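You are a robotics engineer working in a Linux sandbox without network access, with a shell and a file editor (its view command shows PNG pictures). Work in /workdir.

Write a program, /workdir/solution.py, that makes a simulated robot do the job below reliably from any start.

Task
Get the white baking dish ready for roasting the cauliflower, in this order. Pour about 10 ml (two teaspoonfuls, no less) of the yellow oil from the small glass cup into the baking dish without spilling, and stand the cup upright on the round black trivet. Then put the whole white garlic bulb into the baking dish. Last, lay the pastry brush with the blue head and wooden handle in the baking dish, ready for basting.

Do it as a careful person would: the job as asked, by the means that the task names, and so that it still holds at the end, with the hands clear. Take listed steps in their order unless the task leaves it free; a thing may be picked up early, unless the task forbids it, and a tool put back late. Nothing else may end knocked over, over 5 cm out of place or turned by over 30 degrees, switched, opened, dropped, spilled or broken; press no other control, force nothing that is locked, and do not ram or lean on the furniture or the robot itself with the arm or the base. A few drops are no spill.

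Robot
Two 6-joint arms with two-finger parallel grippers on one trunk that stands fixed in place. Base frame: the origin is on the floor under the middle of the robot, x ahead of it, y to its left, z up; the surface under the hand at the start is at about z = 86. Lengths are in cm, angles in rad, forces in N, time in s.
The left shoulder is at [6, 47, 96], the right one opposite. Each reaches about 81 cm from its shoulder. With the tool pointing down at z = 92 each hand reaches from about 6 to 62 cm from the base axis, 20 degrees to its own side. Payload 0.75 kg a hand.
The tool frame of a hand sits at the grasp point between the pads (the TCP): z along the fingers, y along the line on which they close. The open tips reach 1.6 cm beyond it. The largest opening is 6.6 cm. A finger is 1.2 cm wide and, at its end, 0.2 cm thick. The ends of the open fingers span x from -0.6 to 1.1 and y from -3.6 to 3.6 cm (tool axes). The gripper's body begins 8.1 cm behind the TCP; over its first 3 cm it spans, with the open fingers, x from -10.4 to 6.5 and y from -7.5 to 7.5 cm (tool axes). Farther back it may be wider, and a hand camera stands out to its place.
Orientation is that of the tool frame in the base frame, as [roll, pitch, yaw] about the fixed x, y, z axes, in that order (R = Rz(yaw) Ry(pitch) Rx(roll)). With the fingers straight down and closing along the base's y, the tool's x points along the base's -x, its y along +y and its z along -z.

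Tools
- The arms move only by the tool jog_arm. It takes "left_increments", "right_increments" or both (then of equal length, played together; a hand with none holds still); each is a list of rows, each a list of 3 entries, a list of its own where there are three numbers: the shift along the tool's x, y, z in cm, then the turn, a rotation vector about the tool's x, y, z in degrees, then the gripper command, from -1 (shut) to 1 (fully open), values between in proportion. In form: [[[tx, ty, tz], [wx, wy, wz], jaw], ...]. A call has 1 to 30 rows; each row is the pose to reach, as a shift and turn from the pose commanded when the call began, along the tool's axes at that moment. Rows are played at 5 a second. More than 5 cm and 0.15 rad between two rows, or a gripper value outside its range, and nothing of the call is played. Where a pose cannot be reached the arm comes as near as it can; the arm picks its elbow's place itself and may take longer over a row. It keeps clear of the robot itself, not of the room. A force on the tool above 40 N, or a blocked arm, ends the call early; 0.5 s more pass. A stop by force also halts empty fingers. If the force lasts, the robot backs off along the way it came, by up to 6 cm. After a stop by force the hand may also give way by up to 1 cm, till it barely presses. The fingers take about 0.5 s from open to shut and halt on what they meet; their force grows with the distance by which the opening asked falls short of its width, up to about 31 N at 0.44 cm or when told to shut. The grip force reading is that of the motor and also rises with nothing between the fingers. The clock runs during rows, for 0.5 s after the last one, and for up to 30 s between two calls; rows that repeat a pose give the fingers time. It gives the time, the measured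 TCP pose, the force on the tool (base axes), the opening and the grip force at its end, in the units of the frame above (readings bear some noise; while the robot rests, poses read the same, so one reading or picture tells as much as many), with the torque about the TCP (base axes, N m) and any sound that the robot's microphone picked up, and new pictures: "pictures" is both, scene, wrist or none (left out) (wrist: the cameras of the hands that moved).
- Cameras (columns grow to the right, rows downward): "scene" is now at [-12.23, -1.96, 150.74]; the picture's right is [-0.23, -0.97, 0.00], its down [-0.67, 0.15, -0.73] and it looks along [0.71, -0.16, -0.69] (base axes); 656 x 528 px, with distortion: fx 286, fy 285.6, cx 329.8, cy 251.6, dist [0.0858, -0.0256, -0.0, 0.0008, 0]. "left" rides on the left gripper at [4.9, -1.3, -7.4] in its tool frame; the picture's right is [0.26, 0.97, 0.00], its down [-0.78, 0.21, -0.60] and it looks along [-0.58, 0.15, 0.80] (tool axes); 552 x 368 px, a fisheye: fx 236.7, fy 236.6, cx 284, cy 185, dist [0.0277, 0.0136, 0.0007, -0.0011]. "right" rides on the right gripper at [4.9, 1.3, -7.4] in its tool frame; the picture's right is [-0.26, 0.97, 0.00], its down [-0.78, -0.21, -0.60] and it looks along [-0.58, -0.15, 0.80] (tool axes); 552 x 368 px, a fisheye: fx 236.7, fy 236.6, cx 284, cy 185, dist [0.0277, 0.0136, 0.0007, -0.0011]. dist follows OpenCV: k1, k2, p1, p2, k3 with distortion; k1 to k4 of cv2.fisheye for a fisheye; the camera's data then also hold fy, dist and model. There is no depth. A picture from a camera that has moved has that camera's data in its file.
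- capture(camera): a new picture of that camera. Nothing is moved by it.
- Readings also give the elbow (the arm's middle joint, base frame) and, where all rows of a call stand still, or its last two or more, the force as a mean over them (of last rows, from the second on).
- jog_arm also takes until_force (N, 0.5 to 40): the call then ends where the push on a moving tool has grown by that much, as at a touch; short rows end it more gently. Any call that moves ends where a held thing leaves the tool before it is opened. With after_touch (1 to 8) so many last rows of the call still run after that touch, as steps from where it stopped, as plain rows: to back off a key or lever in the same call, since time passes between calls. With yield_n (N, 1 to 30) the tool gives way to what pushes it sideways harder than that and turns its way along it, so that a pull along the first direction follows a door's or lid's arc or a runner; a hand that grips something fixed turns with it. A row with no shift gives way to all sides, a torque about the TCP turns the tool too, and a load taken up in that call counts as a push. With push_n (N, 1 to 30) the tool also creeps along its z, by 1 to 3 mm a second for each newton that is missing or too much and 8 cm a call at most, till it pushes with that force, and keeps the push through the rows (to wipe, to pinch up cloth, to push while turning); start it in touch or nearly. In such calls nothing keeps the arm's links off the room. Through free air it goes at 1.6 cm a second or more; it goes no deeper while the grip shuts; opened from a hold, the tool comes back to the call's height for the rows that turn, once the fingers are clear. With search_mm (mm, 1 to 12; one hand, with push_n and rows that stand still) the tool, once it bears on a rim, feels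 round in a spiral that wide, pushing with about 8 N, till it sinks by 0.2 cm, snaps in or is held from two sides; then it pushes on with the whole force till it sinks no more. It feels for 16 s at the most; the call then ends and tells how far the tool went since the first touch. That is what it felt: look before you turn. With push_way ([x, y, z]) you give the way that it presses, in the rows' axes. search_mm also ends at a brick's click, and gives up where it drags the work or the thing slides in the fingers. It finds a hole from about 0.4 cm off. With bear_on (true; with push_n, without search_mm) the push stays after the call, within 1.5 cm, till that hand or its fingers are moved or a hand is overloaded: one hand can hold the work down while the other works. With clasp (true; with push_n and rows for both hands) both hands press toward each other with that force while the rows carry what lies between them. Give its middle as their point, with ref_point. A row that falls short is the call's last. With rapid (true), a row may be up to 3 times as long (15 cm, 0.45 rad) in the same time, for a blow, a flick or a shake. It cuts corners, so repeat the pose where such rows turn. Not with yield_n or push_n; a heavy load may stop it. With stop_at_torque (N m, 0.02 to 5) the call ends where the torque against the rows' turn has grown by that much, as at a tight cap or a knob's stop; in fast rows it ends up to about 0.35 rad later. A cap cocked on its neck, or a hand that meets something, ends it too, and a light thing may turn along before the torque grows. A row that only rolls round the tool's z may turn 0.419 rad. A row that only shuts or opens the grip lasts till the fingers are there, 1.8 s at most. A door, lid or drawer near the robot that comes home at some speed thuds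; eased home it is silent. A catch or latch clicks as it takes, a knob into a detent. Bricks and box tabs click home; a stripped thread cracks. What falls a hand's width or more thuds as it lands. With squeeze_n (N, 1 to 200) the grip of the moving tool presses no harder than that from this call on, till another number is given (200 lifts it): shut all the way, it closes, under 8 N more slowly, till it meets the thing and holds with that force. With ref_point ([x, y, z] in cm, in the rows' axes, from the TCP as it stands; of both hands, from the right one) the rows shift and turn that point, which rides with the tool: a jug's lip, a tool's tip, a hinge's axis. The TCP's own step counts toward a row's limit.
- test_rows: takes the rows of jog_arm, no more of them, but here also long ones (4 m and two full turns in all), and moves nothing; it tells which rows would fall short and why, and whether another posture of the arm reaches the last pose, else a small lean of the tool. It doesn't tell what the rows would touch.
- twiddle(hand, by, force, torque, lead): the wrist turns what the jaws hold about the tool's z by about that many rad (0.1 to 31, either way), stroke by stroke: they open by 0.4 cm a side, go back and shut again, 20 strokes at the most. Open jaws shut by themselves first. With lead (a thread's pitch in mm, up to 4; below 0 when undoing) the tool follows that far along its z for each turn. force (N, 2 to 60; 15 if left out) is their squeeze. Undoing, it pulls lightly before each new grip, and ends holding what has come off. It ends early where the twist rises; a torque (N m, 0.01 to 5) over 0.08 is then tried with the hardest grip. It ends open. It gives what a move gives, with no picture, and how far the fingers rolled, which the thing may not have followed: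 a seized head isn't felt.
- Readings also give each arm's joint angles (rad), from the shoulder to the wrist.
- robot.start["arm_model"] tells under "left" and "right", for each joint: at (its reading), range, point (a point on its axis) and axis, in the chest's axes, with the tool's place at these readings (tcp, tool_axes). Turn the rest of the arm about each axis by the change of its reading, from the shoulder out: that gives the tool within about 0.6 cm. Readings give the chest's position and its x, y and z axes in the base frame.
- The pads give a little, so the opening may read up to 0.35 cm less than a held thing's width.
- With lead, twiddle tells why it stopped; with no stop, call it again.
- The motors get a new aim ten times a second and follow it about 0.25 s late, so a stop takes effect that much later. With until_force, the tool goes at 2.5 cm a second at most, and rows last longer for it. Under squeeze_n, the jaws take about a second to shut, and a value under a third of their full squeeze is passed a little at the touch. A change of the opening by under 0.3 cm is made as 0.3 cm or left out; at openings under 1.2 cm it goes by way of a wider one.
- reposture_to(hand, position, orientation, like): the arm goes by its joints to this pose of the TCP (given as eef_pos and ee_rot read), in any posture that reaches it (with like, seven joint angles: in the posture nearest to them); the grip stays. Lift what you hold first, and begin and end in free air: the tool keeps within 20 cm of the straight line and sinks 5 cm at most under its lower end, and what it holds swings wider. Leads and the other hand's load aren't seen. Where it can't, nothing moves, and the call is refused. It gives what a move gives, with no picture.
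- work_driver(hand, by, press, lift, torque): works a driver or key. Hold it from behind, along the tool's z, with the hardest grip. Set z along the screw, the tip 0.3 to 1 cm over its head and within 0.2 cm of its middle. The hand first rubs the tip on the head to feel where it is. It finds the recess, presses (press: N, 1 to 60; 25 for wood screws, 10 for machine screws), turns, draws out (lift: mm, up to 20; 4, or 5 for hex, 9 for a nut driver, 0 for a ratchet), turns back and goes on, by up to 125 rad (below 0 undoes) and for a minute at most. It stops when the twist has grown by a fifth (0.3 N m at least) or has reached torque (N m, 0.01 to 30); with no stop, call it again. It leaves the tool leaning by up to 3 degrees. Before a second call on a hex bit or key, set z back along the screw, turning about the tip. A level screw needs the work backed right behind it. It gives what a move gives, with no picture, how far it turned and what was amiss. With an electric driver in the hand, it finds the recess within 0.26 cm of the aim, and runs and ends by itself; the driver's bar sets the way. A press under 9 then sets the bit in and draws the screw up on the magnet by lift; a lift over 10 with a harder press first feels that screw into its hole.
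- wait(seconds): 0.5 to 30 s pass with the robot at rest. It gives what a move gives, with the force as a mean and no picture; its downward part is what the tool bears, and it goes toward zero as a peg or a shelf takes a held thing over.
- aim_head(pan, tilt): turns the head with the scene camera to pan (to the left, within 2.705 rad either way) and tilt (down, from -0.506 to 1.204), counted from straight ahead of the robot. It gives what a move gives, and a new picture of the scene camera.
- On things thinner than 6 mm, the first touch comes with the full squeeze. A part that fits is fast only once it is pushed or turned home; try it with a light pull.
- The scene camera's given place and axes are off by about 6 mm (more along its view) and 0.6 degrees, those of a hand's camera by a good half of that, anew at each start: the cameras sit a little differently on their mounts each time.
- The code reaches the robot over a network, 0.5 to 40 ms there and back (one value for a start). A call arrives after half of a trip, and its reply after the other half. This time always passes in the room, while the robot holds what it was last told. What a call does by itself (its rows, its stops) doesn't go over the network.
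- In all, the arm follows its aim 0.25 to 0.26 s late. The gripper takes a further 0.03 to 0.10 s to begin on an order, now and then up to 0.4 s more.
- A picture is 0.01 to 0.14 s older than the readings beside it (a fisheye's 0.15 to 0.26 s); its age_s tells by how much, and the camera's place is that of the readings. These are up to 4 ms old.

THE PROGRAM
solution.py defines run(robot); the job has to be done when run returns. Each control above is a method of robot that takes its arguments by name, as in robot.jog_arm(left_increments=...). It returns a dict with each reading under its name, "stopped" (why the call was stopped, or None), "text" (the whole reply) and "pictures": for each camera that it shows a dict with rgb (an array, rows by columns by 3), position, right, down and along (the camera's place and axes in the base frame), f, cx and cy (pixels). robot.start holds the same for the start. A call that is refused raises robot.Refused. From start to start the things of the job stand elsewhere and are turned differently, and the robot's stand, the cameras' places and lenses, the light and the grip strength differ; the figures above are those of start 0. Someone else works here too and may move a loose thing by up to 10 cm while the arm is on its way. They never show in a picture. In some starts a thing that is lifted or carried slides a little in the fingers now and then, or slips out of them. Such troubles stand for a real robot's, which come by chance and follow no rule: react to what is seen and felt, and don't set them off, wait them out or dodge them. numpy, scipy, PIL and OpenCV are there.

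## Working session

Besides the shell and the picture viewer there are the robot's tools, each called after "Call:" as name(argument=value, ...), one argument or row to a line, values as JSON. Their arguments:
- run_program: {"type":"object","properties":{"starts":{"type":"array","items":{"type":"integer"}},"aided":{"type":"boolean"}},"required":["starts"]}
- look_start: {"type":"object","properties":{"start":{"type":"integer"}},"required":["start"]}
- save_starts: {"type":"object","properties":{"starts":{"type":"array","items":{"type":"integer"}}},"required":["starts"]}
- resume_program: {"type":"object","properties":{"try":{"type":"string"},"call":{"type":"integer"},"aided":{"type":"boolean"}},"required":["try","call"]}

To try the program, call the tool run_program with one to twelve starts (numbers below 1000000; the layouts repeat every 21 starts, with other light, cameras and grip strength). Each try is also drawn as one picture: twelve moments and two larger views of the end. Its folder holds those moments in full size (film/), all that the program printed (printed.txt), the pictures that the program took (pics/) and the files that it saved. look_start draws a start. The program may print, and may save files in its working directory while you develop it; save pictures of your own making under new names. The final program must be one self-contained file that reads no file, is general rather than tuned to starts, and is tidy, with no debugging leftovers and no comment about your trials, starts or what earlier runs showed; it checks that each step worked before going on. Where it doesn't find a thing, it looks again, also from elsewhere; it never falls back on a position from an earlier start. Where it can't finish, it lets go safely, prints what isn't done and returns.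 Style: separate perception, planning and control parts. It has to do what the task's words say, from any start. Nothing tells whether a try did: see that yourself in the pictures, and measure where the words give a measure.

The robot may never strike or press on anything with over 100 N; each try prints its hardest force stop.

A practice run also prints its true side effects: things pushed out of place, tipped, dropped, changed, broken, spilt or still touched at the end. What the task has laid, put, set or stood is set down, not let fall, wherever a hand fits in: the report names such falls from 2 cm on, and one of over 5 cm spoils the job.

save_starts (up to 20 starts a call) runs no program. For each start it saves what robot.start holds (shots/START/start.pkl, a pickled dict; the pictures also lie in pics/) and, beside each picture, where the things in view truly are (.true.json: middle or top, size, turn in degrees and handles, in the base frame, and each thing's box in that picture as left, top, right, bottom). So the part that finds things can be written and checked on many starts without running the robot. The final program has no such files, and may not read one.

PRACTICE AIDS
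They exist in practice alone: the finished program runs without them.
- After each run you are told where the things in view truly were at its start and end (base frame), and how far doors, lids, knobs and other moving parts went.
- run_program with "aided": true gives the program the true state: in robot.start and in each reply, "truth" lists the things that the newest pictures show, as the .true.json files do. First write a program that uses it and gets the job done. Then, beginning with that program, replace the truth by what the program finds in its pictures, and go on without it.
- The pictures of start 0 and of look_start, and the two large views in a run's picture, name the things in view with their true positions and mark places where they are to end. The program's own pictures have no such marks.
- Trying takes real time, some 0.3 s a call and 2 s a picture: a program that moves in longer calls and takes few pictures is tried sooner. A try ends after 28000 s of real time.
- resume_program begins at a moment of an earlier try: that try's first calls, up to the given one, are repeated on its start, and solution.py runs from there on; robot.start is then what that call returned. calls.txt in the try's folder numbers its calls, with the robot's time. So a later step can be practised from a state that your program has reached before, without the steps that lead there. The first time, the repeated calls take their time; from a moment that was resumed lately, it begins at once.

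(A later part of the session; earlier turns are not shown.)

Call:
run_program(
  starts=[2093,2114,2135,2156,2097,2118,2139,2160,2018,2019,2020,2021],
)

```text
start 2093: the program ran to its end; ended at 288 s after 174 calls; force stops 3, the hardest at 40 N; side effects: none; picture: runs/043_start2093/film.png
truly, at the start (base frame, cm): glass oil cup middle [79.3, -28.6, 88.2], turned 170.0 degrees; baking dish middle [43.0, -6.0, 88.7], turned -90.0 degrees; trivet middle [55.8, -42.8, 86.9], turned 82.0 degrees; garlic bulb middle [34.0, -36.9, 88.6], turned -95.0 degrees; pastry brush middle [37.1, 20.7, 86.6], turned -38.0 degrees; hot plate dial middle [64.4, 50.5, 89.2], turned to -0.0 degrees (shut 0.0, open -240.0); seasoning dish middle [63.2, -26.8, 87.2], turned -91.0 degrees; steel pot middle [78.5, 53.5, 99.9], turned -90.0 degrees; pepper dish middle [63.8, -14.8, 87.2], turned -90.0 degrees; hot plate middle [78.4, 53.5, 89.7], turned -90.0 degrees
truly, at the end (base frame, cm): glass oil cup middle [56.1, -42.7, 90.0], turned 159.0 degrees; baking dish middle [43.0, -6.0, 88.7], turned -90.0 degrees; trivet middle [55.8, -42.8, 86.9], turned 82.0 degrees; garlic bulb middle [46.9, -11.6, 89.2], turned -74.0 degrees; pastry brush middle [38.8, -5.5, 87.2], turned -87.0 degrees; hot plate dial middle [64.4, 50.5, 89.2], turned to -0.0 degrees (shut 0.0, open -240.0); teaspoon middle [62.5, -63.0, 86.7], turned -86.0 degrees
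truly, parts that move: hot plate dial turns from 0 (shut) to -240 (open) degrees: -0 at the start, -0 to -0 on the way, -0 at the end
Poured about 11.5 ml.
Done.

start 2114: the program ran to its end; ended at 268 s after 159 calls; force stops 1, the hardest at 40 N; side effects: none; picture: runs/043_start2114/film.png
truly, at the start (base frame, cm): glass oil cup middle [79.3, -28.6, 88.2], turned 169.0 degrees; baking dish middle [43.0, -6.0, 88.7], turned -90.0 degrees; trivet middle [55.8, -42.8, 86.9], turned 82.0 degrees; garlic bulb middle [34.0, -36.9, 88.6], turned -95.0 degrees; pastry brush middle [37.1, 20.7, 86.6], turned -38.0 degrees; hot plate dial middle [64.4, 50.5, 89.2], turned to -0.0 degrees (shut 0.0, open -240.0)
truly, at the end (base frame, cm): glass oil cup middle [56.0, -42.5, 90.0], turned 152.0 degrees; baking dish middle [43.0, -6.0, 88.7], turned -90.0 degrees; trivet middle [55.8, -42.8, 86.9], turned 82.0 degrees; garlic bulb middle [47.2, -11.7, 89.2], turned -74.0 degrees; pastry brush middle [38.7, -5.9, 87.2], turned -89.0 degrees; hot plate dial middle [64.4, 50.5, 89.2], turned to -0.0 degrees (shut 0.0, open -240.0); teaspoon middle [62.5, -63.0, 86.7], turned -86.0 degrees
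truly, parts that move: hot plate dial turns from 0 (shut) to -240 (open) degrees: -0 at the start, -0 to -0 on the way, -0 at the end
Poured about 11.6 ml.
Done.

start 2135: the program ran to its end; ended at 260 s after 158 calls; force stops 0; side effects: none; picture: runs/043_start2135/film.png
truly, at the start (base frame, cm): glass oil cup middle [79.3, -28.6, 88.2], turned 169.0 degrees; baking dish middle [43.0, -6.0, 88.7], turned -90.0 degrees; trivet middle [55.8, -42.8, 86.9], turned 82.0 degrees; garlic bulb middle [34.0, -36.9, 88.6], turned -95.0 degrees; pastry brush middle [37.1, 20.7, 86.6], turned -38.0 degrees; seasoning dish middle [63.2, -26.8, 87.2], turned -91.0 degrees; hot plate dial middle [64.4, 50.5, 89.2], turned to -0.0 degrees (shut 0.0, open -240.0); pepper dish middle [63.8, -14.8, 87.2], turned -90.0 degrees
truly, at the end (base frame, cm): glass oil cup middle [56.3, -42.7, 90.0], turned 160.0 degrees; baking dish middle [43.0, -6.0, 88.7], turned -90.0 degrees; trivet middle [55.8, -42.8, 86.9], turned 82.0 degrees; garlic bulb middle [47.0, -11.4, 89.2], turned -74.0 degrees; pastry brush middle [39.2, -5.1, 87.2], turned -90.0 degrees; hot plate dial middle [64.4, 50.5, 89.2], turned to -0.0 degrees (shut 0.0, open -240.0); teaspoon middle [62.5, -63.0, 86.7], turned -86.0 degrees
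truly, parts that move: hot plate dial turns from 0 (shut) to -240 (open) degrees: -0 at the start, -0 to -0 on the way, -0 at the end
Poured about 11.1 ml.
Done.

start 2156: the program ran to its end; ended at 273 s after 164 calls; force stops 0; side effects: none; picture: runs/043_start2156/film.png
truly, at the start (base frame, cm): glass oil cup middle [79.3, -28.6, 88.2], turned 170.0 degrees; baking dish middle [43.0, -6.0, 88.7], turned -90.0 degrees; trivet middle [55.8, -42.8, 86.9], turned 82.0 degrees; garlic bulb middle [34.0, -36.9, 88.6], turned -95.0 degrees; pastry brush middle [37.1, 20.7, 86.6], turned -38.0 degrees; hot plate dial middle [64.4, 50.5, 89.2], turned to -0.0 degrees (shut 0.0, open -240.0); seasoning dish middle [63.2, -26.8, 87.2], turned -91.0 degrees; steel pot middle [78.5, 53.5, 99.9], turned -90.0 degrees; pepper dish middle [63.8, -14.8, 87.2], turned -90.0 degrees; hot plate middle [78.4, 53.5, 89.7], turned -90.0 degrees
truly, at the end (base frame, cm): glass oil cup middle [56.6, -42.4, 90.0], turned 155.0 degrees; baking dish middle [43.0, -6.0, 88.7], turned -90.0 degrees; trivet middle [55.8, -42.8, 86.9], turned 82.0 degrees; garlic bulb middle [47.0, -11.3, 89.2], turned -74.0 degrees; pastry brush middle [39.0, -6.0, 87.2], turned -89.0 degrees; hot plate dial middle [64.4, 50.5, 89.2], turned to -0.0 degrees (shut 0.0, open -240.0); teaspoon middle [62.5, -63.0, 86.7], turned -86.0 degrees
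truly, parts that move: hot plate dial turns from 0 (shut) to -240 (open) degrees: -0 at the start, -0 to -0 on the way, -0 at the end
Poured about 11.9 ml.
Done.

start 2097: the program ran to its end; ended at 260 s after 155 calls; force stops 0; side effects: none; picture: runs/043_start2097/film.png
truly, at the start (base frame, cm): glass oil cup middle [79.2, -24.2, 88.2], turned -17.0 degrees; baking dish middle [39.2, -10.1, 88.7], turned 99.0 degrees; trivet middle [59.8, -42.4, 86.9], turned -84.0 degrees; garlic bulb middle [42.3, -36.9, 88.6], turned 171.0 degrees; pastry brush middle [50.9, 26.5, 86.6], turned 103.0 degrees; hot plate dial middle [64.4, 50.5, 89.2], turned to -0.0 degrees (shut 0.0, open -240.0); steel pot middle [78.5, 53.5, 99.9], turned -90.0 degrees; seasoning dish middle [63.2, -26.8, 87.2], turned -91.0 degrees; pepper dish middle [63.8, -14.8, 87.2], turned -90.0 degrees; hot plate middle [78.4, 53.5, 89.7], turned -90.0 degrees
truly, at the end (base frame, cm): glass oil cup middle [59.6, -43.1, 90.0], turned -29.0 degrees; baking dish middle [39.2, -10.1, 88.7], turned 99.0 degrees; trivet middle [59.8, -42.4, 86.9], turned -84.0 degrees; garlic bulb middle [43.2, -15.5, 89.2], turned -165.0 degrees; pastry brush middle [34.7, -11.3, 87.2], turned 99.0 degrees; hot plate dial middle [64.4, 50.5, 89.2], turned to -0.0 degrees (shut 0.0, open -240.0); teaspoon middle [62.5, -63.0, 86.7], turned -86.0 degrees
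truly, parts that move: hot plate dial turns from 0 (shut) to -240 (open) degrees: -0 at the start, -0 to -0 on the way, -0 at the end
Poured about 12.4 ml.
Done.

start 2118: the program ran to its end; ended at 261 s after 156 calls; force stops 0; side effects: none; picture: runs/043_start2118/film.png
truly, at the start (base frame, cm): glass oil cup middle [79.2, -24.2, 88.2], turned -17.0 degrees; baking dish middle [39.2, -10.1, 88.7], turned 99.0 degrees; trivet middle [59.8, -42.4, 86.9], turned -84.0 degrees; garlic bulb middle [42.3, -36.9, 88.6], turned 171.0 degrees; pastry brush middle [50.9, 26.5, 86.6], turned 103.0 degrees; hot plate dial middle [64.4, 50.5, 89.2], turned to -0.0 degrees (shut 0.0, open -240.0); steel pot middle [78.5, 53.5, 99.9], turned -90.0 degrees; seasoning dish middle [63.2, -26.8, 87.2], turned -91.0 degrees; pepper dish middle [63.8, -14.8, 87.2], turned -90.0 degrees; hot plate middle [78.4, 53.5, 89.7], turned -90.0 degrees
truly, at the end (base frame, cm): glass oil cup middle [60.4, -42.5, 90.0], turned -30.0 degrees; baking dish middle [39.2, -10.1, 88.7], turned 99.0 degrees; trivet middle [59.8, -42.4, 86.9], turned -84.0 degrees; garlic bulb middle [43.2, -15.4, 89.2], turned -165.0 degrees; pastry brush middle [34.8, -11.1, 87.2], turned 101.0 degrees; hot plate dial middle [64.4, 50.5, 89.2], turned to -0.0 degrees (shut 0.0, open -240.0); teaspoon middle [62.5, -63.0, 86.7], turned -86.0 degrees
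truly, parts that move: hot plate dial turns from 0 (shut) to -240 (open) degrees: -0 at the start, -0 to -0 on the way, -0 at the end
Poured about 11.0 ml.
Done.

start 2139: the program ran to its end; ended at 266 s after 157 calls; force stops 0; side effects: none; picture: runs/043_start2139/film.png
truly, at the start (base frame, cm): glass oil cup middle [79.2, -24.2, 88.2], turned -17.0 degrees; baking dish middle [39.2, -10.1, 88.7], turned 99.0 degrees; trivet middle [59.8, -42.4, 86.9], turned -84.0 degrees; garlic bulb middle [42.3, -36.9, 88.6], turned 171.0 degrees; pastry brush middle [50.9, 26.5, 86.6], turned 103.0 degrees; hot plate dial middle [64.4, 50.5, 89.2], turned to -0.0 degrees (shut 0.0, open -240.0); seasoning dish middle [63.2, -26.8, 87.2], turned -91.0 degrees; steel pot middle [78.5, 53.5, 99.9], turned -90.0 degrees; pepper dish middle [63.8, -14.8, 87.2], turned -90.0 degrees; hot plate middle [78.4, 53.5, 89.7], turned -90.0 degrees
truly, at the end (base frame, cm): glass oil cup middle [60.1, -42.2, 90.0], turned -40.0 degrees; baking dish middle [39.2, -10.1, 88.7], turned 99.0 degrees; trivet middle [59.8, -42.4, 86.9], turned -84.0 degrees; garlic bulb middle [43.5, -15.3, 89.2], turned -169.0 degrees; pastry brush middle [35.1, -10.7, 87.2], turned 98.0 degrees; hot plate dial middle [64.4, 50.5, 89.2], turned to -0.0 degrees (shut 0.0, open -240.0); teaspoon middle [62.5, -63.0, 86.7], turned -86.0 degrees
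truly, parts that move: hot plate dial turns from 0 (shut) to -240 (open) degrees: -0 at the start, -0 to -0 on the way, -0 at the end
Poured about 12.9 ml.
Done.

start 2160: the program ran to its end; ended at 278 s after 169 calls; force stops 0; side effects: none; picture: runs/043_start2160/film.png
truly, at the start (base frame, cm): glass oil cup middle [79.2, -24.2, 88.2], turned -17.0 degrees; baking dish middle [39.2, -10.1, 88.7], turned 99.0 degrees; trivet middle [59.8, -42.4, 86.9], turned -84.0 degrees; garlic bulb middle [42.3, -36.9, 88.6], turned 171.0 degrees; pastry brush middle [50.9, 26.5, 86.6], turned 103.0 degrees; seasoning dish middle [63.2, -26.9, 87.2], turned -91.0 degrees; pepper dish middle [63.8, -14.8, 87.2], turned -90.0 degrees; salt dish middle [64.0, -4.0, 87.2], turned -91.0 degrees
truly, at the end (base frame, cm): glass oil cup middle [60.4, -42.2, 90.0], turned -26.0 degrees; baking dish middle [39.2, -10.1, 88.7], turned 99.0 degrees; trivet middle [59.8, -42.4, 86.9], turned -84.0 degrees; garlic bulb middle [42.0, -3.0, 89.2], turned -149.0 degrees; pastry brush middle [34.9, -10.7, 87.2], turned 100.0 degrees; hot plate dial middle [64.4, 50.5, 89.2], turned to -0.0 degrees (shut 0.0, open -240.0); teaspoon middle [62.5, -63.0, 86.7], turned -86.0 degrees
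truly, parts that move: hot plate dial turns from 0 (shut) to -240 (open) degrees: -0 at the start, -0 to -0 on the way, -0 at the end
Poured about 11.4 ml.
Done.

start 2018: the program ran to its end; ended at 271 s after 164 calls; force stops 0; side effects: none; picture: runs/043_start2018/film.png
truly, at the start (base frame, cm): glass oil cup middle [73.3, -22.0, 88.2], turned -168.0 degrees; baking dish middle [33.3, -1.5, 88.7], turned -101.0 degrees; trivet middle [39.5, -45.3, 86.9], turned -45.0 degrees; garlic bulb middle [37.6, -23.1, 88.6], turned -83.0 degrees; pastry brush middle [39.5, 22.9, 86.6], turned -163.0 degrees; seasoning dish middle [58.2, -21.8, 87.2], turned -91.0 degrees; pepper dish middle [58.8, -9.8, 87.2], turned -90.0 degrees; salt dish middle [59.0, 1.0, 87.2], turned -91.0 degrees
truly, at the end (base frame, cm): glass oil cup middle [40.0, -45.4, 90.0], turned 124.0 degrees; baking dish middle [33.3, -1.5, 88.7], turned -101.0 degrees; trivet middle [39.5, -45.3, 86.9], turned -45.0 degrees; garlic bulb middle [35.3, -8.5, 89.2], turned -83.0 degrees; pastry brush middle [28.6, -1.1, 87.2], turned 78.0 degrees; hot plate dial middle [59.4, 55.5, 89.2], turned to -0.0 degrees (shut 0.0, open -240.0); teaspoon middle [57.5, -58.0, 86.7], turned -86.0 degrees; steel pot middle [73.5, 58.5, 99.9], turned -90.0 degrees; whisk middle [68.0, -71.5, 88.3], turned 2.0 degrees
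truly, parts that move: hot plate dial turns from 0 (shut) to -240 (open) degrees: -0 at the start, -0 to -0 on the way, -0 at the end
Poured about 12.5 ml.
Done.

start 2019: the program ran to its end; ended at 294 s after 180 calls; force stops 0; side effects: none; picture: runs/043_start2019/film.png
truly, at the start (base frame, cm): glass oil cup middle [73.1, -24.3, 88.2], turned -148.0 degrees; baking dish middle [37.9, -0.7, 88.7], turned -86.0 degrees; trivet middle [54.7, -42.9, 86.9], turned -177.0 degrees; garlic bulb middle [38.2, -35.4, 88.6], turned 175.0 degrees; pastry brush middle [46.8, 27.6, 86.6], turned -155.0 degrees; seasoning dish middle [58.2, -26.8, 87.2], turned -91.0 degrees; pepper dish middle [58.8, -14.8, 87.2], turned -90.0 degrees; salt dish middle [59.0, -4.0, 87.2], turned -91.0 degrees
truly, at the end (base frame, cm): glass oil cup middle [55.2, -42.6, 90.0], turned -157.0 degrees; baking dish middle [37.9, -0.7, 88.7], turned -86.0 degrees; trivet middle [54.7, -42.9, 86.9], turned -177.0 degrees; garlic bulb middle [41.2, -6.6, 89.2], turned -156.0 degrees; pastry brush middle [33.3, -1.2, 87.2], turned 93.0 degrees; hot plate dial middle [59.4, 50.5, 89.2], turned to -0.0 degrees (shut 0.0, open -240.0); teaspoon middle [57.5, -63.0, 86.7], turned -86.0 degrees; steel pot middle [73.5, 53.5, 99.9], turned -90.0 degrees
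truly, parts that move: hot plate dial turns from 0 (shut) to -240 (open) degrees: -0 at the start, -0 to -0 on the way, -0 at the end
Poured about 11.2 ml.
Setback: the left hand lost what it held.
Done.

start 2020: the program ran to its end; ended at 284 s after 166 calls; force stops 0; side effects: none; picture: runs/043_start2020/film.png
truly, at the start (base frame, cm): glass oil cup middle [74.1, -18.3, 88.2], turned 172.0 degrees; baking dish middle [35.5, 10.4, 88.7], turned -174.0 degrees; trivet middle [36.5, -36.1, 86.9], turned 33.0 degrees; garlic bulb middle [35.8, -16.8, 88.6], turned -123.0 degrees; pastry brush middle [47.6, 36.7, 86.6], turned 139.0 degrees; salt dish middle [59.0, 6.0, 87.2], turned -91.0 degrees; teaspoon middle [57.5, -53.0, 86.7], turned -86.0 degrees; pepper dish middle [58.8, -4.8, 87.2], turned -90.0 degrees
truly, at the end (base frame, cm): glass oil cup middle [36.9, -36.1, 90.0], turned -136.0 degrees; baking dish middle [35.5, 10.4, 88.7], turned -174.0 degrees; trivet middle [36.5, -36.1, 86.9], turned 33.0 degrees; garlic bulb middle [30.4, 5.9, 89.2], turned -103.0 degrees; pastry brush middle [34.8, 14.2, 87.2], turned 7.0 degrees; teaspoon middle [57.5, -53.0, 86.7], turned -86.0 degrees; hot plate dial middle [59.4, 60.5, 89.2], turned to -0.0 degrees (shut 0.0, open -240.0); whisk middle [68.0, -66.5, 88.3], turned 2.0 degrees; steel pot middle [73.5, 63.5, 99.9], turned -90.0 degrees
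truly, parts that move: hot plate dial turns from 0 (shut) to -240 (open) degrees: -0 at the start, -0 to -0 on the way, -0 at the end
Poured about 11.5 ml.
Done.

start 2021: the program ran to its end; ended at 274 s after 164 calls; force stops 0; side effects: none; picture: runs/043_start2021/film.png
truly, at the start (base frame, cm): glass oil cup middle [74.3, -26.7, 88.2], turned -59.0 degrees; baking dish middle [37.1, -2.6, 88.7], turned 113.0 degrees; trivet middle [52.2, -40.7, 86.9], turned 179.0 degrees; garlic bulb middle [38.7, -27.6, 88.6], turned 3.0 degrees; pastry brush middle [43.2, 28.6, 86.6], turned 128.0 degrees; seasoning dish middle [58.2, -26.8, 87.2], turned -91.0 degrees; pepper dish middle [58.8, -14.8, 87.2], turned -90.0 degrees; salt dish middle [59.0, -4.0, 87.2], turned -91.0 degrees
truly, at the end (base frame, cm): glass oil cup middle [52.4, -40.7, 90.0], turned -44.0 degrees; baking dish middle [37.1, -2.6, 88.7], turned 113.0 degrees; trivet middle [52.2, -40.7, 86.9], turned 179.0 degrees; garlic bulb middle [38.4, 4.2, 89.2], turned 27.0 degrees; pastry brush middle [32.7, -4.1, 87.2], turned 112.0 degrees; hot plate dial middle [59.4, 50.5, 89.2], turned to -0.0 degrees (shut 0.0, open -240.0); teaspoon middle [57.5, -63.0, 86.7], turned -86.0 degrees; steel pot middle [73.5, 53.5, 99.9], turned -90.0 degrees
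truly, parts that move: hot plate dial turns from 0 (shut) to -240 (open) degrees: -0 at the start, -0 to -0 on the way, -0 at the end
Poured about 11.6 ml.
Done.
```

```bash
cd /workdir; for r in 2093 2114 2019 2160; do echo == $r; grep -E "STOPPED|PRINT|SOUND" -B2 -A2 runs/043_start$r/log.txt | cut -c1-150; done
```

```text
== 2093
#44 t79.9 r [ 77.8 -25.6  89.7] err [-0.  0.  0.] [-0.  0.  0.] q [ 0.6  0.2  0.6 -0.5] w 3.8 
    take 0.57 32.9
STOPPED 46 stopped in row 3 (right hand): the force on the tool passed its limit at 40 N (the readings are from after the stop); the commanded pose is
#46 t83.4 r [ 75.6 -26.6  99. ] err [ 2.1  0.8 -8.2] [-0. -0.  0.] q [ 0.6  0.2  0.6 -0.5] w 0.55 stopped in row 3 (right hand): the force on the tool
STOPPED 47 stopped in row 3 (right hand): the force on the tool passed its limit at 40 N (the readings are from after the stop); the commanded pose is
#47 t84.4 r [ 75.6 -26.6  99. ] err [ 2.1  0.7 -6.8] [-0. -1. -0.] q [ 0.6  0.2  0.6 -0.5] w 0.55 stopped in row 3 (right hand): the force on the tool
STOPPED 48 stopped in row 3 (right hand): the force on the tool passed its limit at 40 N (the readings are from after the stop); the commanded pose is
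#48 t85.5 r [ 75.6 -26.6  99. ] err [ 2.1  0.6 -5.6] [ 0. -2. -1.] q [ 0.6  0.2  0.6 -0.5] w 0.55 stopped in row 3 (right hand): the force on the tool
#49 t88.1 r [ 75.6 -26.6  99. ] err [0.1 0.1 0.3] [ 0. -1. -0.] q [ 0.7  0.2  0.7 -0.5] w 0.54 
--
#112 t169.0 r [39.4  0.7 97.6] err [ 0.1 -0.1 -0. ] [ 0. -0.  0.] q [ 1.4  0.7  0.8 -0.9] w 0.52 
#113 t171.3 r [37.9 -5.1 97.3] err [-0.   0.1  0.1] [-0.  0.  0.] q [ 1.7  0.6  0.6 -1. ] w 0.52 
PRINT Poured about 11.5 ml.
#114 t175.1 l [ 33.9  49.5 112. ] err [ 0.1 -0.  -0.1] [-0. -0. -0.] q [ 1.6  0.   1.8 -0. ] w 6.6 
    find_held_cup w [41.24 -5.9  97.91] yaw 78 tilt 1.8 q0.00 0.5s | true None 
--
    find_brush s [39.1  -5.22 86.6 ] yaw -86 tilt 0.0 q0.61 0.2s | true None 
    find_brush_in_dish s [39.1  -5.22 86.6 ] yaw -86 tilt 0.0 q0.61 0.2s | true None 
PRINT Done.
== 2114
#46 t84.7 r [ 75.7 -26.6  99.2] err [0.1 0.1 0.3] [ 0. -0. -0.] q [ 0.6  0.2  0.7 -0.4] w 0.56 
    find_held_cup w [ 77.65 -29.41 100.05] yaw 31 tilt 8.4 q0.00 0.6s | true None 
STOPPED 48 stopped in row 2 (right hand): the force on the tool passed its limit at 40 N (the readings are from after the stop); the commanded pose is
#48 t86.4 r [37.7 -5.4 97.6] err [ 37.5 -20.9   2.6] [  3.  -9. -46.] q [ 0.7  0.2  0.7 -0.5] w 0.54 stopped in row 2 (right hand): the force on the t
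#49 t92.2 r [37.7 -5.4 97.6] err [ 0.4 -0.3 -0.1] [-0. -1. -1.] q [ 1.8  0.7  0.5 -1.1] w 0.53 
--
#95 t148.7 r [39.2  0.8 97.7] err [ 0.1 -0.  -0.2] [ 0. -0. -0.] q [ 1.4  0.8  0.8 -0.9] w 0.51 
#96 t151.1 r [37.7 -5.  97.5] err [-0.1 -0.   0. ] [-0. -0. -0.] q [ 1.8  0.7  0.5 -1.1] w 0.51 
PRINT Poured about 11.6 ml.
#97 t154.8 l [ 33.9  49.4 112. ] err [ 0.1 -0.1 -0. ] [-0.  0.  0.] q [1.6 0.  1.8 0. ] w 6.6 
    find_held_cup w [41.12 -5.92 97.78] yaw 78 tilt 1.0 q0.00 0.5s | true None 
--
    find_brush s [39.03 -5.59 86.6 ] yaw -88 tilt 0.0 q0.69 0.1s | true None 
    find_brush_in_dish s [39.03 -5.59 86.6 ] yaw -88 tilt 0.0 q0.69 0.1s | true None 
PRINT Done.
== 2019
#102 t159.4 r [33.7  6.3 97.6] err [-0.   0.2 -0.1] [ 0. -0. -0.] q [ 1.3  0.3  0.7 -0.4] w 0.43 
#103 t161.7 r [31.5  0.7 97.4] err [-0.  -0.  -0.1] [-0. -0.  0.] q [ 1.7 -0.1  0.5 -0.1] w 0.43 
PRINT Poured about 11.2 ml.
#104 t166.0 l [ 33.9  49.5 112. ] err [-0.  -0.1 -0.2] [-1.  0. -1.] q [ 1.6  0.   1.8 -0. ] w 6.6 
    find_held_cup w [34.7  -0.7  97.71] yaw 70 tilt 0.9 q0.00 0.4s | true None 
--
#149 t242.4 l [46.3 27.4 87.7] err [-0.  -0.   0.1] [ 0. -0.  0.] q [ 1.6 -0.   1.1  0.9] w 3.79 
    take 2.04 32.4
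STOPPED 151 stopped in row 9 (left hand): the held thing left the tool; the commanded pose is now the measured one
#151 t247.7 l [46.2 27.4 95.1] err [0.2 0.2 0.3] [-0. -1.  0.] q [ 1.5 -0.   1.3  0.9] w 0.0 stopped in row 9 (left hand): the held thing left the too
PRINT Setback: the left hand lost what it held.
#153 t251.9 l [46.4 27.6 99. ] err [ 0.1 -0.   0.5] [ 0. -1. -0.] q [ 1.4 -0.   1.4  0.9] w 3.77 
#154 t255.0 l [ 33.9  49.5 112. ] err [ 0.1  0.3 -0.1] [0. 1. 0.] q [ 1.6 -0.   1.8 -0. ] w 3.77 
--
    find_brush s [33.28 -0.95 86.6 ] yaw 94 tilt 0.0 q0.67 0.1s | true None 
    find_brush_in_dish s [33.28 -0.95 86.6 ] yaw 94 tilt 0.0 q0.67 0.1s | true None 
PRINT Done.
== 2160
#105 t160.7 r [ 35.9 -13.   97.3] err [0.  0.1 0.3] [ 0. -1.  0.] q [ 1.8  0.4  0.9 -0.6] w 0.35 
#106 t163.1 r [ 33.  -18.4  97.3] err [-0.1  0.  -0.1] [-0. -0.  0.] q [ 2.2  0.4  0.5 -0.7] w 0.35 
PRINT Poured about 11.4 ml.
#107 t167.4 l [ 33.9  49.4 112. ] err [ 0.  -0.1 -0.3] [-1.  0. -1.] q [ 1.6  0.   1.8 -0. ] w 6.59 
    find_held_cup w [ 36.07 -19.8   97.71] yaw 63 tilt 4.1 q0.00 0.5s | true None 
--
    find_brush s [ 34.93 -10.24  86.6 ] yaw 100 tilt 0.0 q0.72 0.2s | true None 
    find_brush_in_dish s [ 34.93 -10.24  86.6 ] yaw 100 tilt 0.0 q0.72 0.2s | true None 
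PRINT Done.
```

View /workdir/runs/043_start2019/film.png

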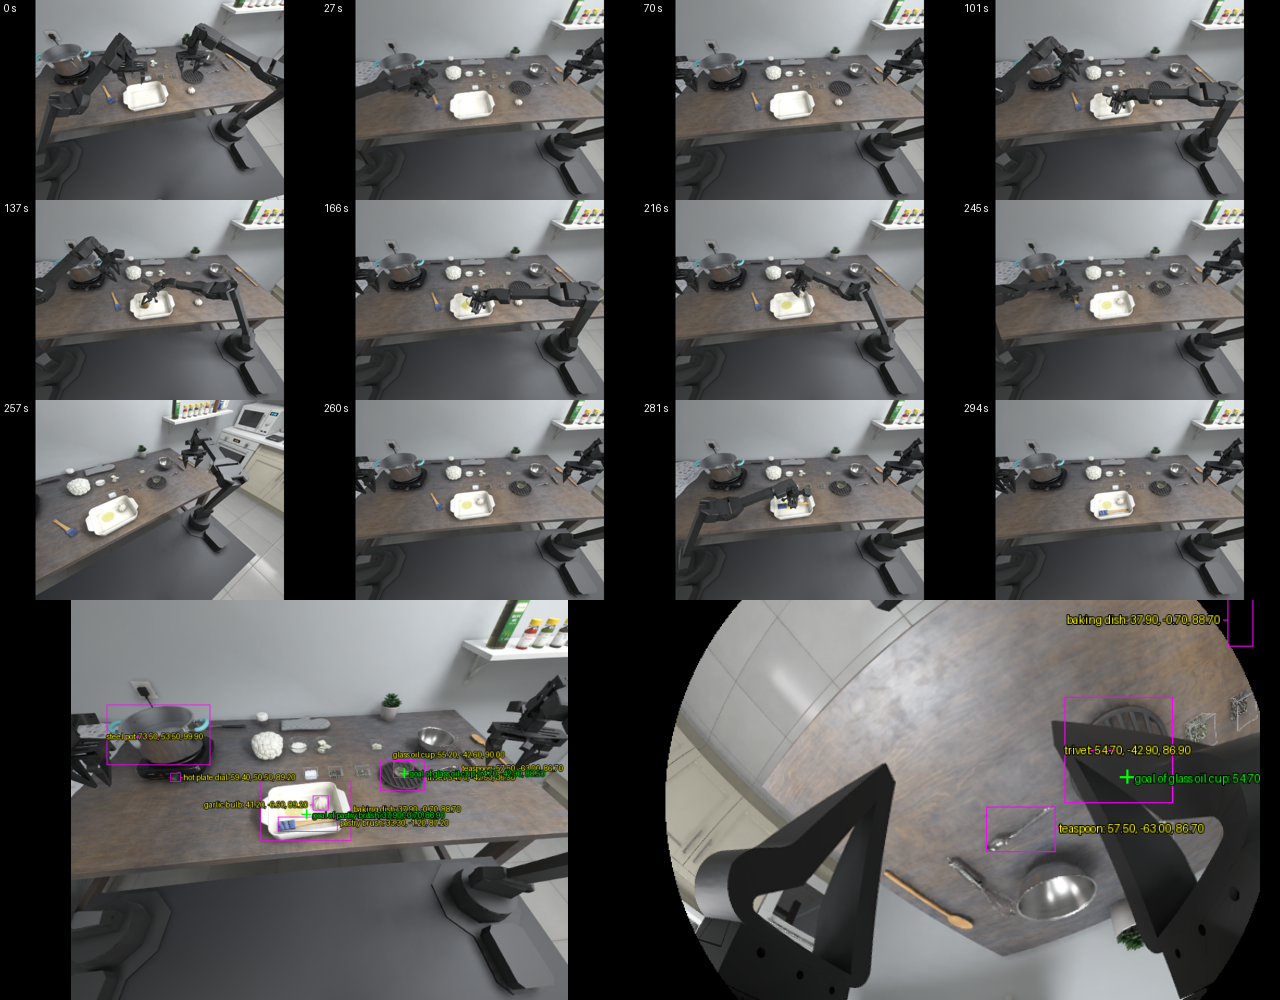

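```bash
cd /workdir/dev; cat src/a_geometry.py src/b_camera.py
```

```text
"""Pour oil into the baking dish, stand the cup on the trivet, add the garlic and the brush.

Parts, from top to bottom: geometry, perception, planning, control, the job.
Lengths are in cm, in the robot's base frame. Angles are in degrees, joint angles in rad.
"""
import math
from dataclasses import dataclass
from functools import cached_property
from itertools import product

import cv2
import numpy as np
from scipy.optimize import least_squares
from scipy.signal import fftconvolve
from scipy.spatial.transform import Rotation

TABLE_Z = 86.0
TABLE_X, TABLE_Y = (20.0, 92.0), (-75.0, 60.0)  # the part of the table that is searched

CUP_HEIGHT = 4.4
CUP_RADIUS = 4.0
CUP_RIM_RADIUS = 3.87
CUP_RIM_HEIGHT = 4.3
CUP_WALL_SLANT = 10.0
CUP_PROFILE = np.array([[0.0, 2.0], [0.5, 2.55], [1.0, 2.95], [2.0, 3.45], [3.0, 3.75], [4.4, 4.0]])  # height, radius
DISH_HALF_SIZE = np.array([13.1, 11.0])
DISH_HALF_SPAN = np.array([15.5, 11.0])  # with its handles
DISH_CORNER_RADIUS = 3.8
DISH_HEIGHT = 5.5
DISH_RIM_Z = TABLE_Z + DISH_HEIGHT
DISH_FLOOR_Z = TABLE_Z + 0.6
OIL_FILM = 0.218  # depth of the puddle that running oil makes on the dish's floor
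TRIVET_RADIUS = 9.0
TRIVET_TOP_Z = TABLE_Z + 1.8
GARLIC_RADIUS = 2.8
GARLIC_HEIGHT = 5.1
GARLIC_WAIST = 2.0  # height of its widest part
BRUSH_LENGTH = 20.6
BRUSH_HEAD_LENGTH = 6.0
BRUSH_THICKNESS = 1.1
FINGER_CORNERS = np.array([[0.8, 3.42, 1.6], [0.8, -3.42, 1.6]])  # of the open fingertips, in the tool frame


class Setback(Exception):
    """Something went wrong that another attempt may put right."""


# ======================================================================================
# Geometry
# ======================================================================================

UP = np.array([0.0, 0.0, 1.0])
FINGERS_DOWN = np.diag([-1.0, 1.0, -1.0])
JOINTS = [0, 1, 3, 4, 5, 6]


def rotation(vector):
    return Rotation.from_rotvec(vector).as_matrix()


def rotation_vector(matrix):
    return Rotation.from_matrix(matrix).as_rotvec()


def turn(axis, degrees):
    axis = np.eye(3)["xyz".index(axis)] if isinstance(axis, str) else axis
    return rotation(axis * math.radians(degrees))


def heading(degrees):
    return np.array([math.cos(math.radians(degrees)), math.sin(math.radians(degrees)), 0.0])


def bearing(vector):
    return math.degrees(math.atan2(vector[1], vector[0]))


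def wrapped(degrees, period=360.0):
    return (degrees + period / 2) % period - period / 2


def at_height(xy, z):
    xy = np.asarray(xy, float)[..., :2]
    return np.concatenate([xy, np.full(xy.shape[:-1] + (1,), float(z))], -1)


def apart(a, b):
    """Horizontal distance."""
    return float(np.hypot(a[0] - b[0], a[1] - b[1]))


def circle(radius, count):
    angles = np.linspace(0, 2 * np.pi, count, endpoint=False)
    return radius * np.stack([np.cos(angles), np.sin(angles), 0 * angles], -1)


def cup_surface(margin=0.0):
    """Points on the cup's outside, in its frame: the origin is in the middle of the rim, and z points up."""
    rings = [circle(radius + margin, 24) + (height - CUP_RIM_HEIGHT) * UP for height, radius in CUP_PROFILE]
    return np.concatenate(rings)


def orthonormal(matrix):
    u, _, vt = np.linalg.svd(np.asarray(matrix, float))
    return u @ vt


@dataclass
class Pose:
    position: np.ndarray
    axes: np.ndarray

    def __matmul__(self, other):
        return Pose(self.position + self.axes @ other.position, self.axes @ other.axes)

    def inverse(self):
        return Pose(-self.axes.T @ self.position, self.axes.T)

    def place(self, points):
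        return np.asarray(points, float) @ self.axes.T + self.position

    def shifted(self, shift):
        return Pose(self.position + shift, self.axes)

    def nudged(self, change):
        """Shifted by change[:3] and turned by change[3:] (rad), along its own axes."""
        return self @ Pose(np.asarray(change[:3]), rotation(change[3:]))

    def toward(self, other, share):
        swing = rotation_vector(other.axes @ self.axes.T)
        return Pose(self.position + share * (other.position - self.position), rotation(share * swing) @ self.axes)

    def gap(self, other):
        """Distance (cm) and angle (rad) to another pose."""
        return (np.linalg.norm(other.position - self.position),
                np.linalg.norm(rotation_vector(other.axes @ self.axes.T)))


def lying_at(xy, yaw, z=TABLE_Z):
    return Pose(at_height(xy, z), turn("z", yaw))


def inside_dish(dish, points, half_size=DISH_HALF_SIZE):
    """How far points lie inside the dish's outline, counted up to the radius of its corners."""
    flat = np.abs(dish.inverse().place(points)[..., :2]) - half_size + DISH_CORNER_RADIUS
    return DISH_CORNER_RADIUS - np.linalg.norm(np.maximum(flat, 0), axis=-1)


class Kinematics:
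    """The six joints of one arm, from the model that the robot reports."""

    def __init__(self, start, hand):
        model, chest = start["arm_model"][hand], np.array(start["chest position"])
        self.rest = np.array(model["at"])[JOINTS]
        self.limits = np.array(model["range"])[JOINTS]
        self.points = np.array(model["point"])[JOINTS] + chest
        axes = np.array(model["axis"])[JOINTS]
        self.axes = axes / np.linalg.norm(axes, axis=1, keepdims=True)
        self.tool = Pose(np.array(model["tcp"]) + chest, orthonormal(np.array(model["tool_axes"]).T))
        self.shoulder = self.points[1]

    def chain(self, joints):
        """The tool's pose, and a point and the axis of each joint."""
        frame, points, axes = Pose(np.zeros(3), np.eye(3)), [], []
        for point, axis, swing in zip(self.points, self.axes, rotation(self.axes * (joints - self.rest)[:, None])):
            points.append(frame.place(point))
            axes.append(frame.axes @ axis)
            frame = frame @ Pose(point - swing @ point, swing)
        return frame @ self.tool, np.array(points), np.array(axes)

    def forward(self, joints):
        return self.chain(joints)[0]

    def inverse(self, pose, seed):
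        """The joint angles near the seed that reach the pose, or None."""
        joints = np.array(seed, float)
        for _ in range(50):
            tool, points, axes = self.chain(joints)
            error = np.r_[pose.position - tool.position, 20 * rotation_vector(pose.axes @ tool.axes.T)]
            if np.abs(error).max() < 0.005:
                inside = (joints > self.limits[:, 0] + 0.02) & (joints < self.limits[:, 1] - 0.02)
                return joints if inside.all() else None
            jacobian = np.r_[np.cross(axes, tool.position - points).T, 20 * axes.T]
            step = np.linalg.solve(jacobian.T @ jacobian + 0.05 * np.eye(6), jacobian.T @ error)
            joints += step * min(1.0, 0.3 / np.abs(step).max())
        return None

    def posture(self, pose):
        """The joint angles for a pose with the elbow up and the wrist bent down, or None."""
        wrist = pose.position - 20 * pose.axes[:, 2]
        seed = np.array([math.radians(bearing(wrist - self.shoulder)) * self.axes[0, 2], 0.2, 1.5, 0.0, 1.0, 0.0])
        tool, _, axes = self.chain(seed)
        seed[5] = rotation_vector(pose.axes @ tool.axes.T) @ axes[5]
        return self.inverse(pose, seed)


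# ======================================================================================
# Perception: cameras and their calibration
# ======================================================================================

BLACK = 58.0
GREEN_AXIS = np.float32([-0.62, 1.0, -0.38])


class Camera:
    """One picture with its lens and its place."""

    def __init__(self, picture):
        self.rgb = np.asarray(picture["rgb"])[..., :3].astype(np.float32)
        self.reported = Pose(np.array(picture["position"], float),
                             orthonormal(np.array([picture["right"], picture["down"], picture["along"]]).T))
        self.pose = self.reported
        self.focal = np.array([picture["f"], picture.get("fy", picture["f"])])
        self.centre = np.array([picture["cx"], picture["cy"]])
        self.dist = np.array(picture.get("dist", np.zeros(5)), float)
        self.fisheye = picture.get("model") == "fisheye"

    def project(self, points):
        """Pixels of base-frame points."""
        return self.pixels(self.pose.inverse().place(points))

    def pixels(self, points):
        """Pixels of points in the camera's own frame; those that the lens cannot see land outside the picture."""
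        x, y, z = np.moveaxis(points, -1, 0)
        k, radius = self.dist, np.hypot(x, y) + 1e-9
        angle = np.arctan2(radius, z)
        if self.fisheye:
            a2 = angle ** 2
            scale = angle * (1 + a2 * (k[0] + a2 * (k[1] + a2 * (k[2] + a2 * k[3])))) / radius
            u, v = x * scale, y * scale
        else:
            a, b = x / np.maximum(z, 1e-3), y / np.maximum(z, 1e-3)
            r2 = a * a + b * b
            gain = 1 + r2 * (k[0] + r2 * (k[1] + r2 * k[4]))
            u = a * gain + 2 * k[2] * a * b + k[3] * (r2 + 2 * a * a)
            v = b * gain + k[2] * (r2 + 2 * b * b) + 2 * k[3] * a * b
        return np.where((angle < 1.08)[..., None], np.stack([u, v], -1) * self.focal + self.centre, -99.0)

    def sample(self, image, points, outside=0.0):
        """The values of an image of this camera where it sees the points (an array of rows by columns by 3)."""
        pixels = self.project(points).astype(np.float32)
        return cv2.remap(image, pixels[..., 0], pixels[..., 1], cv2.INTER_LINEAR,
                         borderMode=cv2.BORDER_CONSTANT, borderValue=(outside,) * 4)

    def covered(self, points):
        """The pixels within the outline of a convex body."""
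        mask = np.zeros(self.rgb.shape[:2], np.uint8)
        return cv2.fillConvexPoly(mask, cv2.convexHull(self.project(points).astype(np.int32)), 1) > 0

    def crossing(self, points, z):
        """Where the lines of sight to the points pass that height."""
        sight = self.pose.position - points
        return points + sight * (z - points[..., 2:]) / sight[..., 2:]

    @cached_property
    def wood(self):
        """The log colour of the table's wood."""
        table = np.log(self.sample(self.rgb, Grid(TABLE_X, TABLE_Y, 1.0).points(TABLE_Z)).reshape(-1, 3) + 8)
        table = table[np.argsort(table.sum(1))]
        table = table[min(np.searchsorted(table.mean(1), math.log(BLACK + 8)), len(table) - 10):]
        return table[int(0.35 * len(table)):int(0.6 * len(table))].mean(0)

    @cached_property
    def tones(self):
        """Log colours, counted from that of the wood."""
        return np.log(self.rgb + 8) - self.wood

    @cached_property
    def black(self):
        """The pixels on and beside black things, such as the robot itself."""
        return eroded(blurred(self.rgb.max(2), 1.0) > BLACK, 5) == 0

    @cached_property
    def bright(self):
        """Zero on the wood, and about 0.8 on white things even in an overexposed picture."""
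        headroom = math.log(255 + 8) - float(self.wood.mean())
        return self.tones.mean(2) * 0.8 / min(max(headroom, 0.3), 0.8)

    @cached_property
    def warm(self):
        """Above zero for orange and yellow, below for blue."""
        return self.tones[..., 0] - self.tones[..., 2]

    @cached_property
    def green(self):
        """About zero for all shades of the wood, above for olive and green."""
        return self.tones @ GREEN_AXIS

    @cached_property
    def yellow(self):
        """The share of blue that is missing: zero on white, high on the oil."""
        return blurred(1 - self.rgb[..., 2] / (self.rgb[..., :2].mean(2) + 1), 0.7)


class Grid:
    """A top view of a part of the table: rows run toward the robot, columns to its right."""

    def __init__(self, x_range, y_range, cell):
        self.corner, self.cell = np.array([x_range[1], y_range[1]], float), cell
        rows, columns = np.meshgrid(np.arange(round((x_range[1] - x_range[0]) / cell) + 1),
                                    np.arange(round((y_range[1] - y_range[0]) / cell) + 1), indexing="ij")
        self.xy = self.to_table(np.stack([rows, columns], -1))

    @classmethod
    def around(cls, centre, half, cell):
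        return cls((centre[0] - half, centre[0] + half), (centre[1] - half, centre[1] + half), cell)

    def to_table(self, cells):
        return self.corner - np.asarray(cells, float) * self.cell

    def points(self, z):
        return at_height(self.xy, z)


def softened(error, scale):
    """An error whose square grows only slowly beyond the scale."""
    return np.sign(error) * scale * np.sqrt(np.log1p((error / scale) ** 2))


def blurred(image, sigma):
    return cv2.GaussianBlur(image, (0, 0), sigma)


def eroded(mask, size):
    return cv2.erode(mask.astype(np.uint8), np.ones((size, size), np.uint8))


def largest_blob(mask):
    count, labels, stats, _ = cv2.connectedComponentsWithStats(mask.astype(np.uint8))
    return labels == 1 + stats[1:, cv2.CC_STAT_AREA].argmax() if count > 1 else labels > 0


def grain_map(camera, grid):
    """The wood grain seen from above, and where the camera sees it well."""
    grey = blurred(camera.rgb.mean(2), 1.5)
    points = grid.points(TABLE_Z)
    seen = camera.sample(grey, points)
    sight = points - camera.pose.position
    distance = np.linalg.norm(sight, axis=-1)
    steepness = -sight[..., 2] / distance
    sharp = (distance / camera.focal[0] / np.sqrt(steepness) < (0.26 if camera.fisheye else 0.5)) & (steepness > 0.33)
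    wood = np.percentile(seen[sharp & (seen > 0)], 60)
    bare = eroded((grey > 0.55 * wood) & (grey < 1.7 * wood), 7).astype(np.float32)
    valid = ((camera.sample(bare, points) > 0.99) & sharp).astype(np.float32)
    shade = camera.sample(np.log(camera.rgb + 8).mean(2), points) * valid
    fine, coarse = (blurred(shade, sigma) / (blurred(valid, sigma) + 1e-4) for sigma in (1, 5))
    return np.clip((fine - coarse) * valid, -0.08, 0.08), valid


def match_grain(first, second, reach, half=14, spacing=18):
    """Cells of two grain maps that show the same spot, as rows of four numbers."""
    usable = eroded(first[1], 2 * half + 1) & eroded(second[1], half)
    edge, found = half + reach, []
    for i, j in edge + spacing * np.argwhere(usable[edge:-edge:spacing, edge:-edge:spacing]):
        score = cv2.matchTemplate(second[0][i - edge:i + edge + 1, j - edge:j + edge + 1],
                                  first[0][i - half:i + half + 1, j - half:j + half + 1], cv2.TM_CCORR_NORMED)
        _, best, _, (x, y) = cv2.minMaxLoc(score)
        if best > 0.5 and 0 < x < 2 * reach and 0 < y < 2 * reach:
            fine = [0.5 * (a - b) / min(a + b - 2 * best, -1e-6)
                    for a, b in (score[[y - 1, y + 1], x], score[y, [x - 1, x + 1]])]
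            found.append([i, j, i + y - reach + fine[0], j + x - reach + fine[1]])
    found = np.array(found)
    if len(found) < 12:
        return None
    warp, agreeing = cv2.findHomography(found[:, :2], found[:, 2:], cv2.RANSAC, 1.5)
    return found[agreeing[:, 0] > 0] if warp is not None and agreeing.sum() >= 10 else None


def finger_corners(cameras, tool):
    """Pixels of the open fingers' two corners, from pictures of one hand camera; tool belongs to the first."""
    greys = [camera.rgb.mean(2) for camera in cameras]
    shade = np.median([grey / np.percentile(grey, 70) for grey in greys], 0).astype(np.float32)
    pixels = []
    for corner in FINGER_CORNERS:
        guess, beyond = cameras[0].project(tool.place([corner, corner + [0.3, -0.1 * np.sign(corner[1]), 0.3]]))
        patch = cv2.resize(cv2.getRectSubPix(shade, (50, 50), guess.tolist()), None, fx=4, fy=4,
                           interpolation=cv2.INTER_CUBIC)
        black = np.percentile(patch, 3)
        finger = largest_blob(patch < black + 0.5 * min(np.percentile(patch, 75) - black, 0.6))
        cells = np.argwhere(finger)[:, ::-1]
        outward = cells @ (beyond - guess) / np.linalg.norm(beyond - guess)
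        pixels.append(guess + (cells[outward > outward.max() - 2].mean(0) - 99.5) / 4)
    return np.array(pixels)


class Calibration:
    """How far the joint readings and the cameras' mounts are off.

    The table's grain has to lie at the same place in every picture, and each hand camera has to see
    its fingertips where they are; that fixes all the numbers.
    """

    SPANS = {"right": slice(0, 12), "left": slice(12, 24), "scene": slice(24, 30)}
    ARM_SPREAD = [0.03, 0.015, 0.015, 0.06, 0.04, 0.06] + [0.35] * 3 + [0.006] * 3
    SPREAD = np.array(2 * ARM_SPREAD + [0.6] * 3 + [0.01] * 3)

    def __init__(self, kinematics):
        self.kinematics = kinematics
        self.values = np.zeros(30)

    def joint_offsets(self, hand):
        return self.values[self.SPANS[hand]][:6]

    def true_pose(self, name, camera, joints, values=None):
        own = (self.values if values is None else values)[self.SPANS[name]]
        if name == "scene":
            return camera.reported.nudged(own)
        arm = self.kinematics[name]
        mount = arm.forward(joints).inverse() @ camera.reported
        return (arm.forward(joints + own[:6]) @ mount).nudged(own[6:])

    def fit(self, views):
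        """Fit to views, each (camera name, camera, joint readings). Gives the matches per camera name."""
        grid, corners = Grid((20, 100), (-80, 65), 0.15), {}
        self._place(views)
        for hand in self.kinematics:
            first = next(index for index, view in enumerate(views) if view[0] == hand)
            tool = self.kinematics[hand].forward(views[first][2] + self.joint_offsets(hand))
            corners[first] = finger_corners([camera for name, camera, _ in views if name == hand], tool)
        for reach, tolerance in ((30, 4.0), (12, 2.0), (5, 1.5)):
            owners, rays = self._matches(views, grid, reach)
            fit = least_squares(self._misfit, self.values, x_scale=self.SPREAD, max_nfev=25,
                                args=(views, owners, rays, corners, tolerance))
            self.values = fit.x
            self._place(views)
        good = np.abs(fit.fun[:2 * len(owners)]).reshape(-1, 2).max(1) < 1.0
        names = np.array([name for name, _, _ in views])[owners[good]]
        return {name: int((names == name).sum()) for name in self.SPANS}

    def _place(self, views):
        for name, camera, joints in views:
            camera.pose = self.true_pose(name, camera, joints)

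    @staticmethod
    def _matches(views, grid, reach):
        maps = [grain_map(camera, grid) for _, camera, _ in views]
        owners, rays = [np.zeros((0, 2), int)], [np.zeros((0, 2, 3))]
        for i in range(len(views)):
            for j in range(i):
                cells = match_grain(maps[i], maps[j], reach)
                if cells is not None:
                    spots = at_height(grid.to_table(cells.reshape(-1, 2, 2)), TABLE_Z)
                    owners.append(np.tile([i, j], (len(cells), 1)))
                    rays.append(np.stack([views[view][1].pose.inverse().place(spots[:, side])
                                          for side, view in enumerate((i, j))], 1))
        return np.concatenate(owners), np.concatenate(rays)

    def _misfit(self, values, views, owners, rays, corners, tolerance):
        poses = [self.true_pose(*view, values) for view in views]
        origins = np.array([pose.position for pose in poses])[owners]
        ways = np.einsum("nsij,nsj->nsi", np.array([pose.axes for pose in poses])[owners], rays)
        stretch = (TABLE_Z - origins[..., 2]) / ways[..., 2]
        spots = origins[..., :2] + ways[..., :2] * stretch[..., None]
        error = (spots[:, 0] - spots[:, 1]) / (0.08 * np.sqrt(np.abs(stretch.prod(1))))[:, None]
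        misfits = [softened(error, tolerance).ravel()]
        for index, pixels in corners.items():
            hand, camera, joints = views[index]
            tool = self.kinematics[hand].forward(joints + values[self.SPANS[hand]][:6])
            seen = camera.pixels(poses[index].inverse().place(tool.place(FINGER_CORNERS)))
            misfits.append(8 * softened(seen - pixels, 4.0).ravel())
        return np.concatenate(misfits + [3 * values / self.SPREAD])
```

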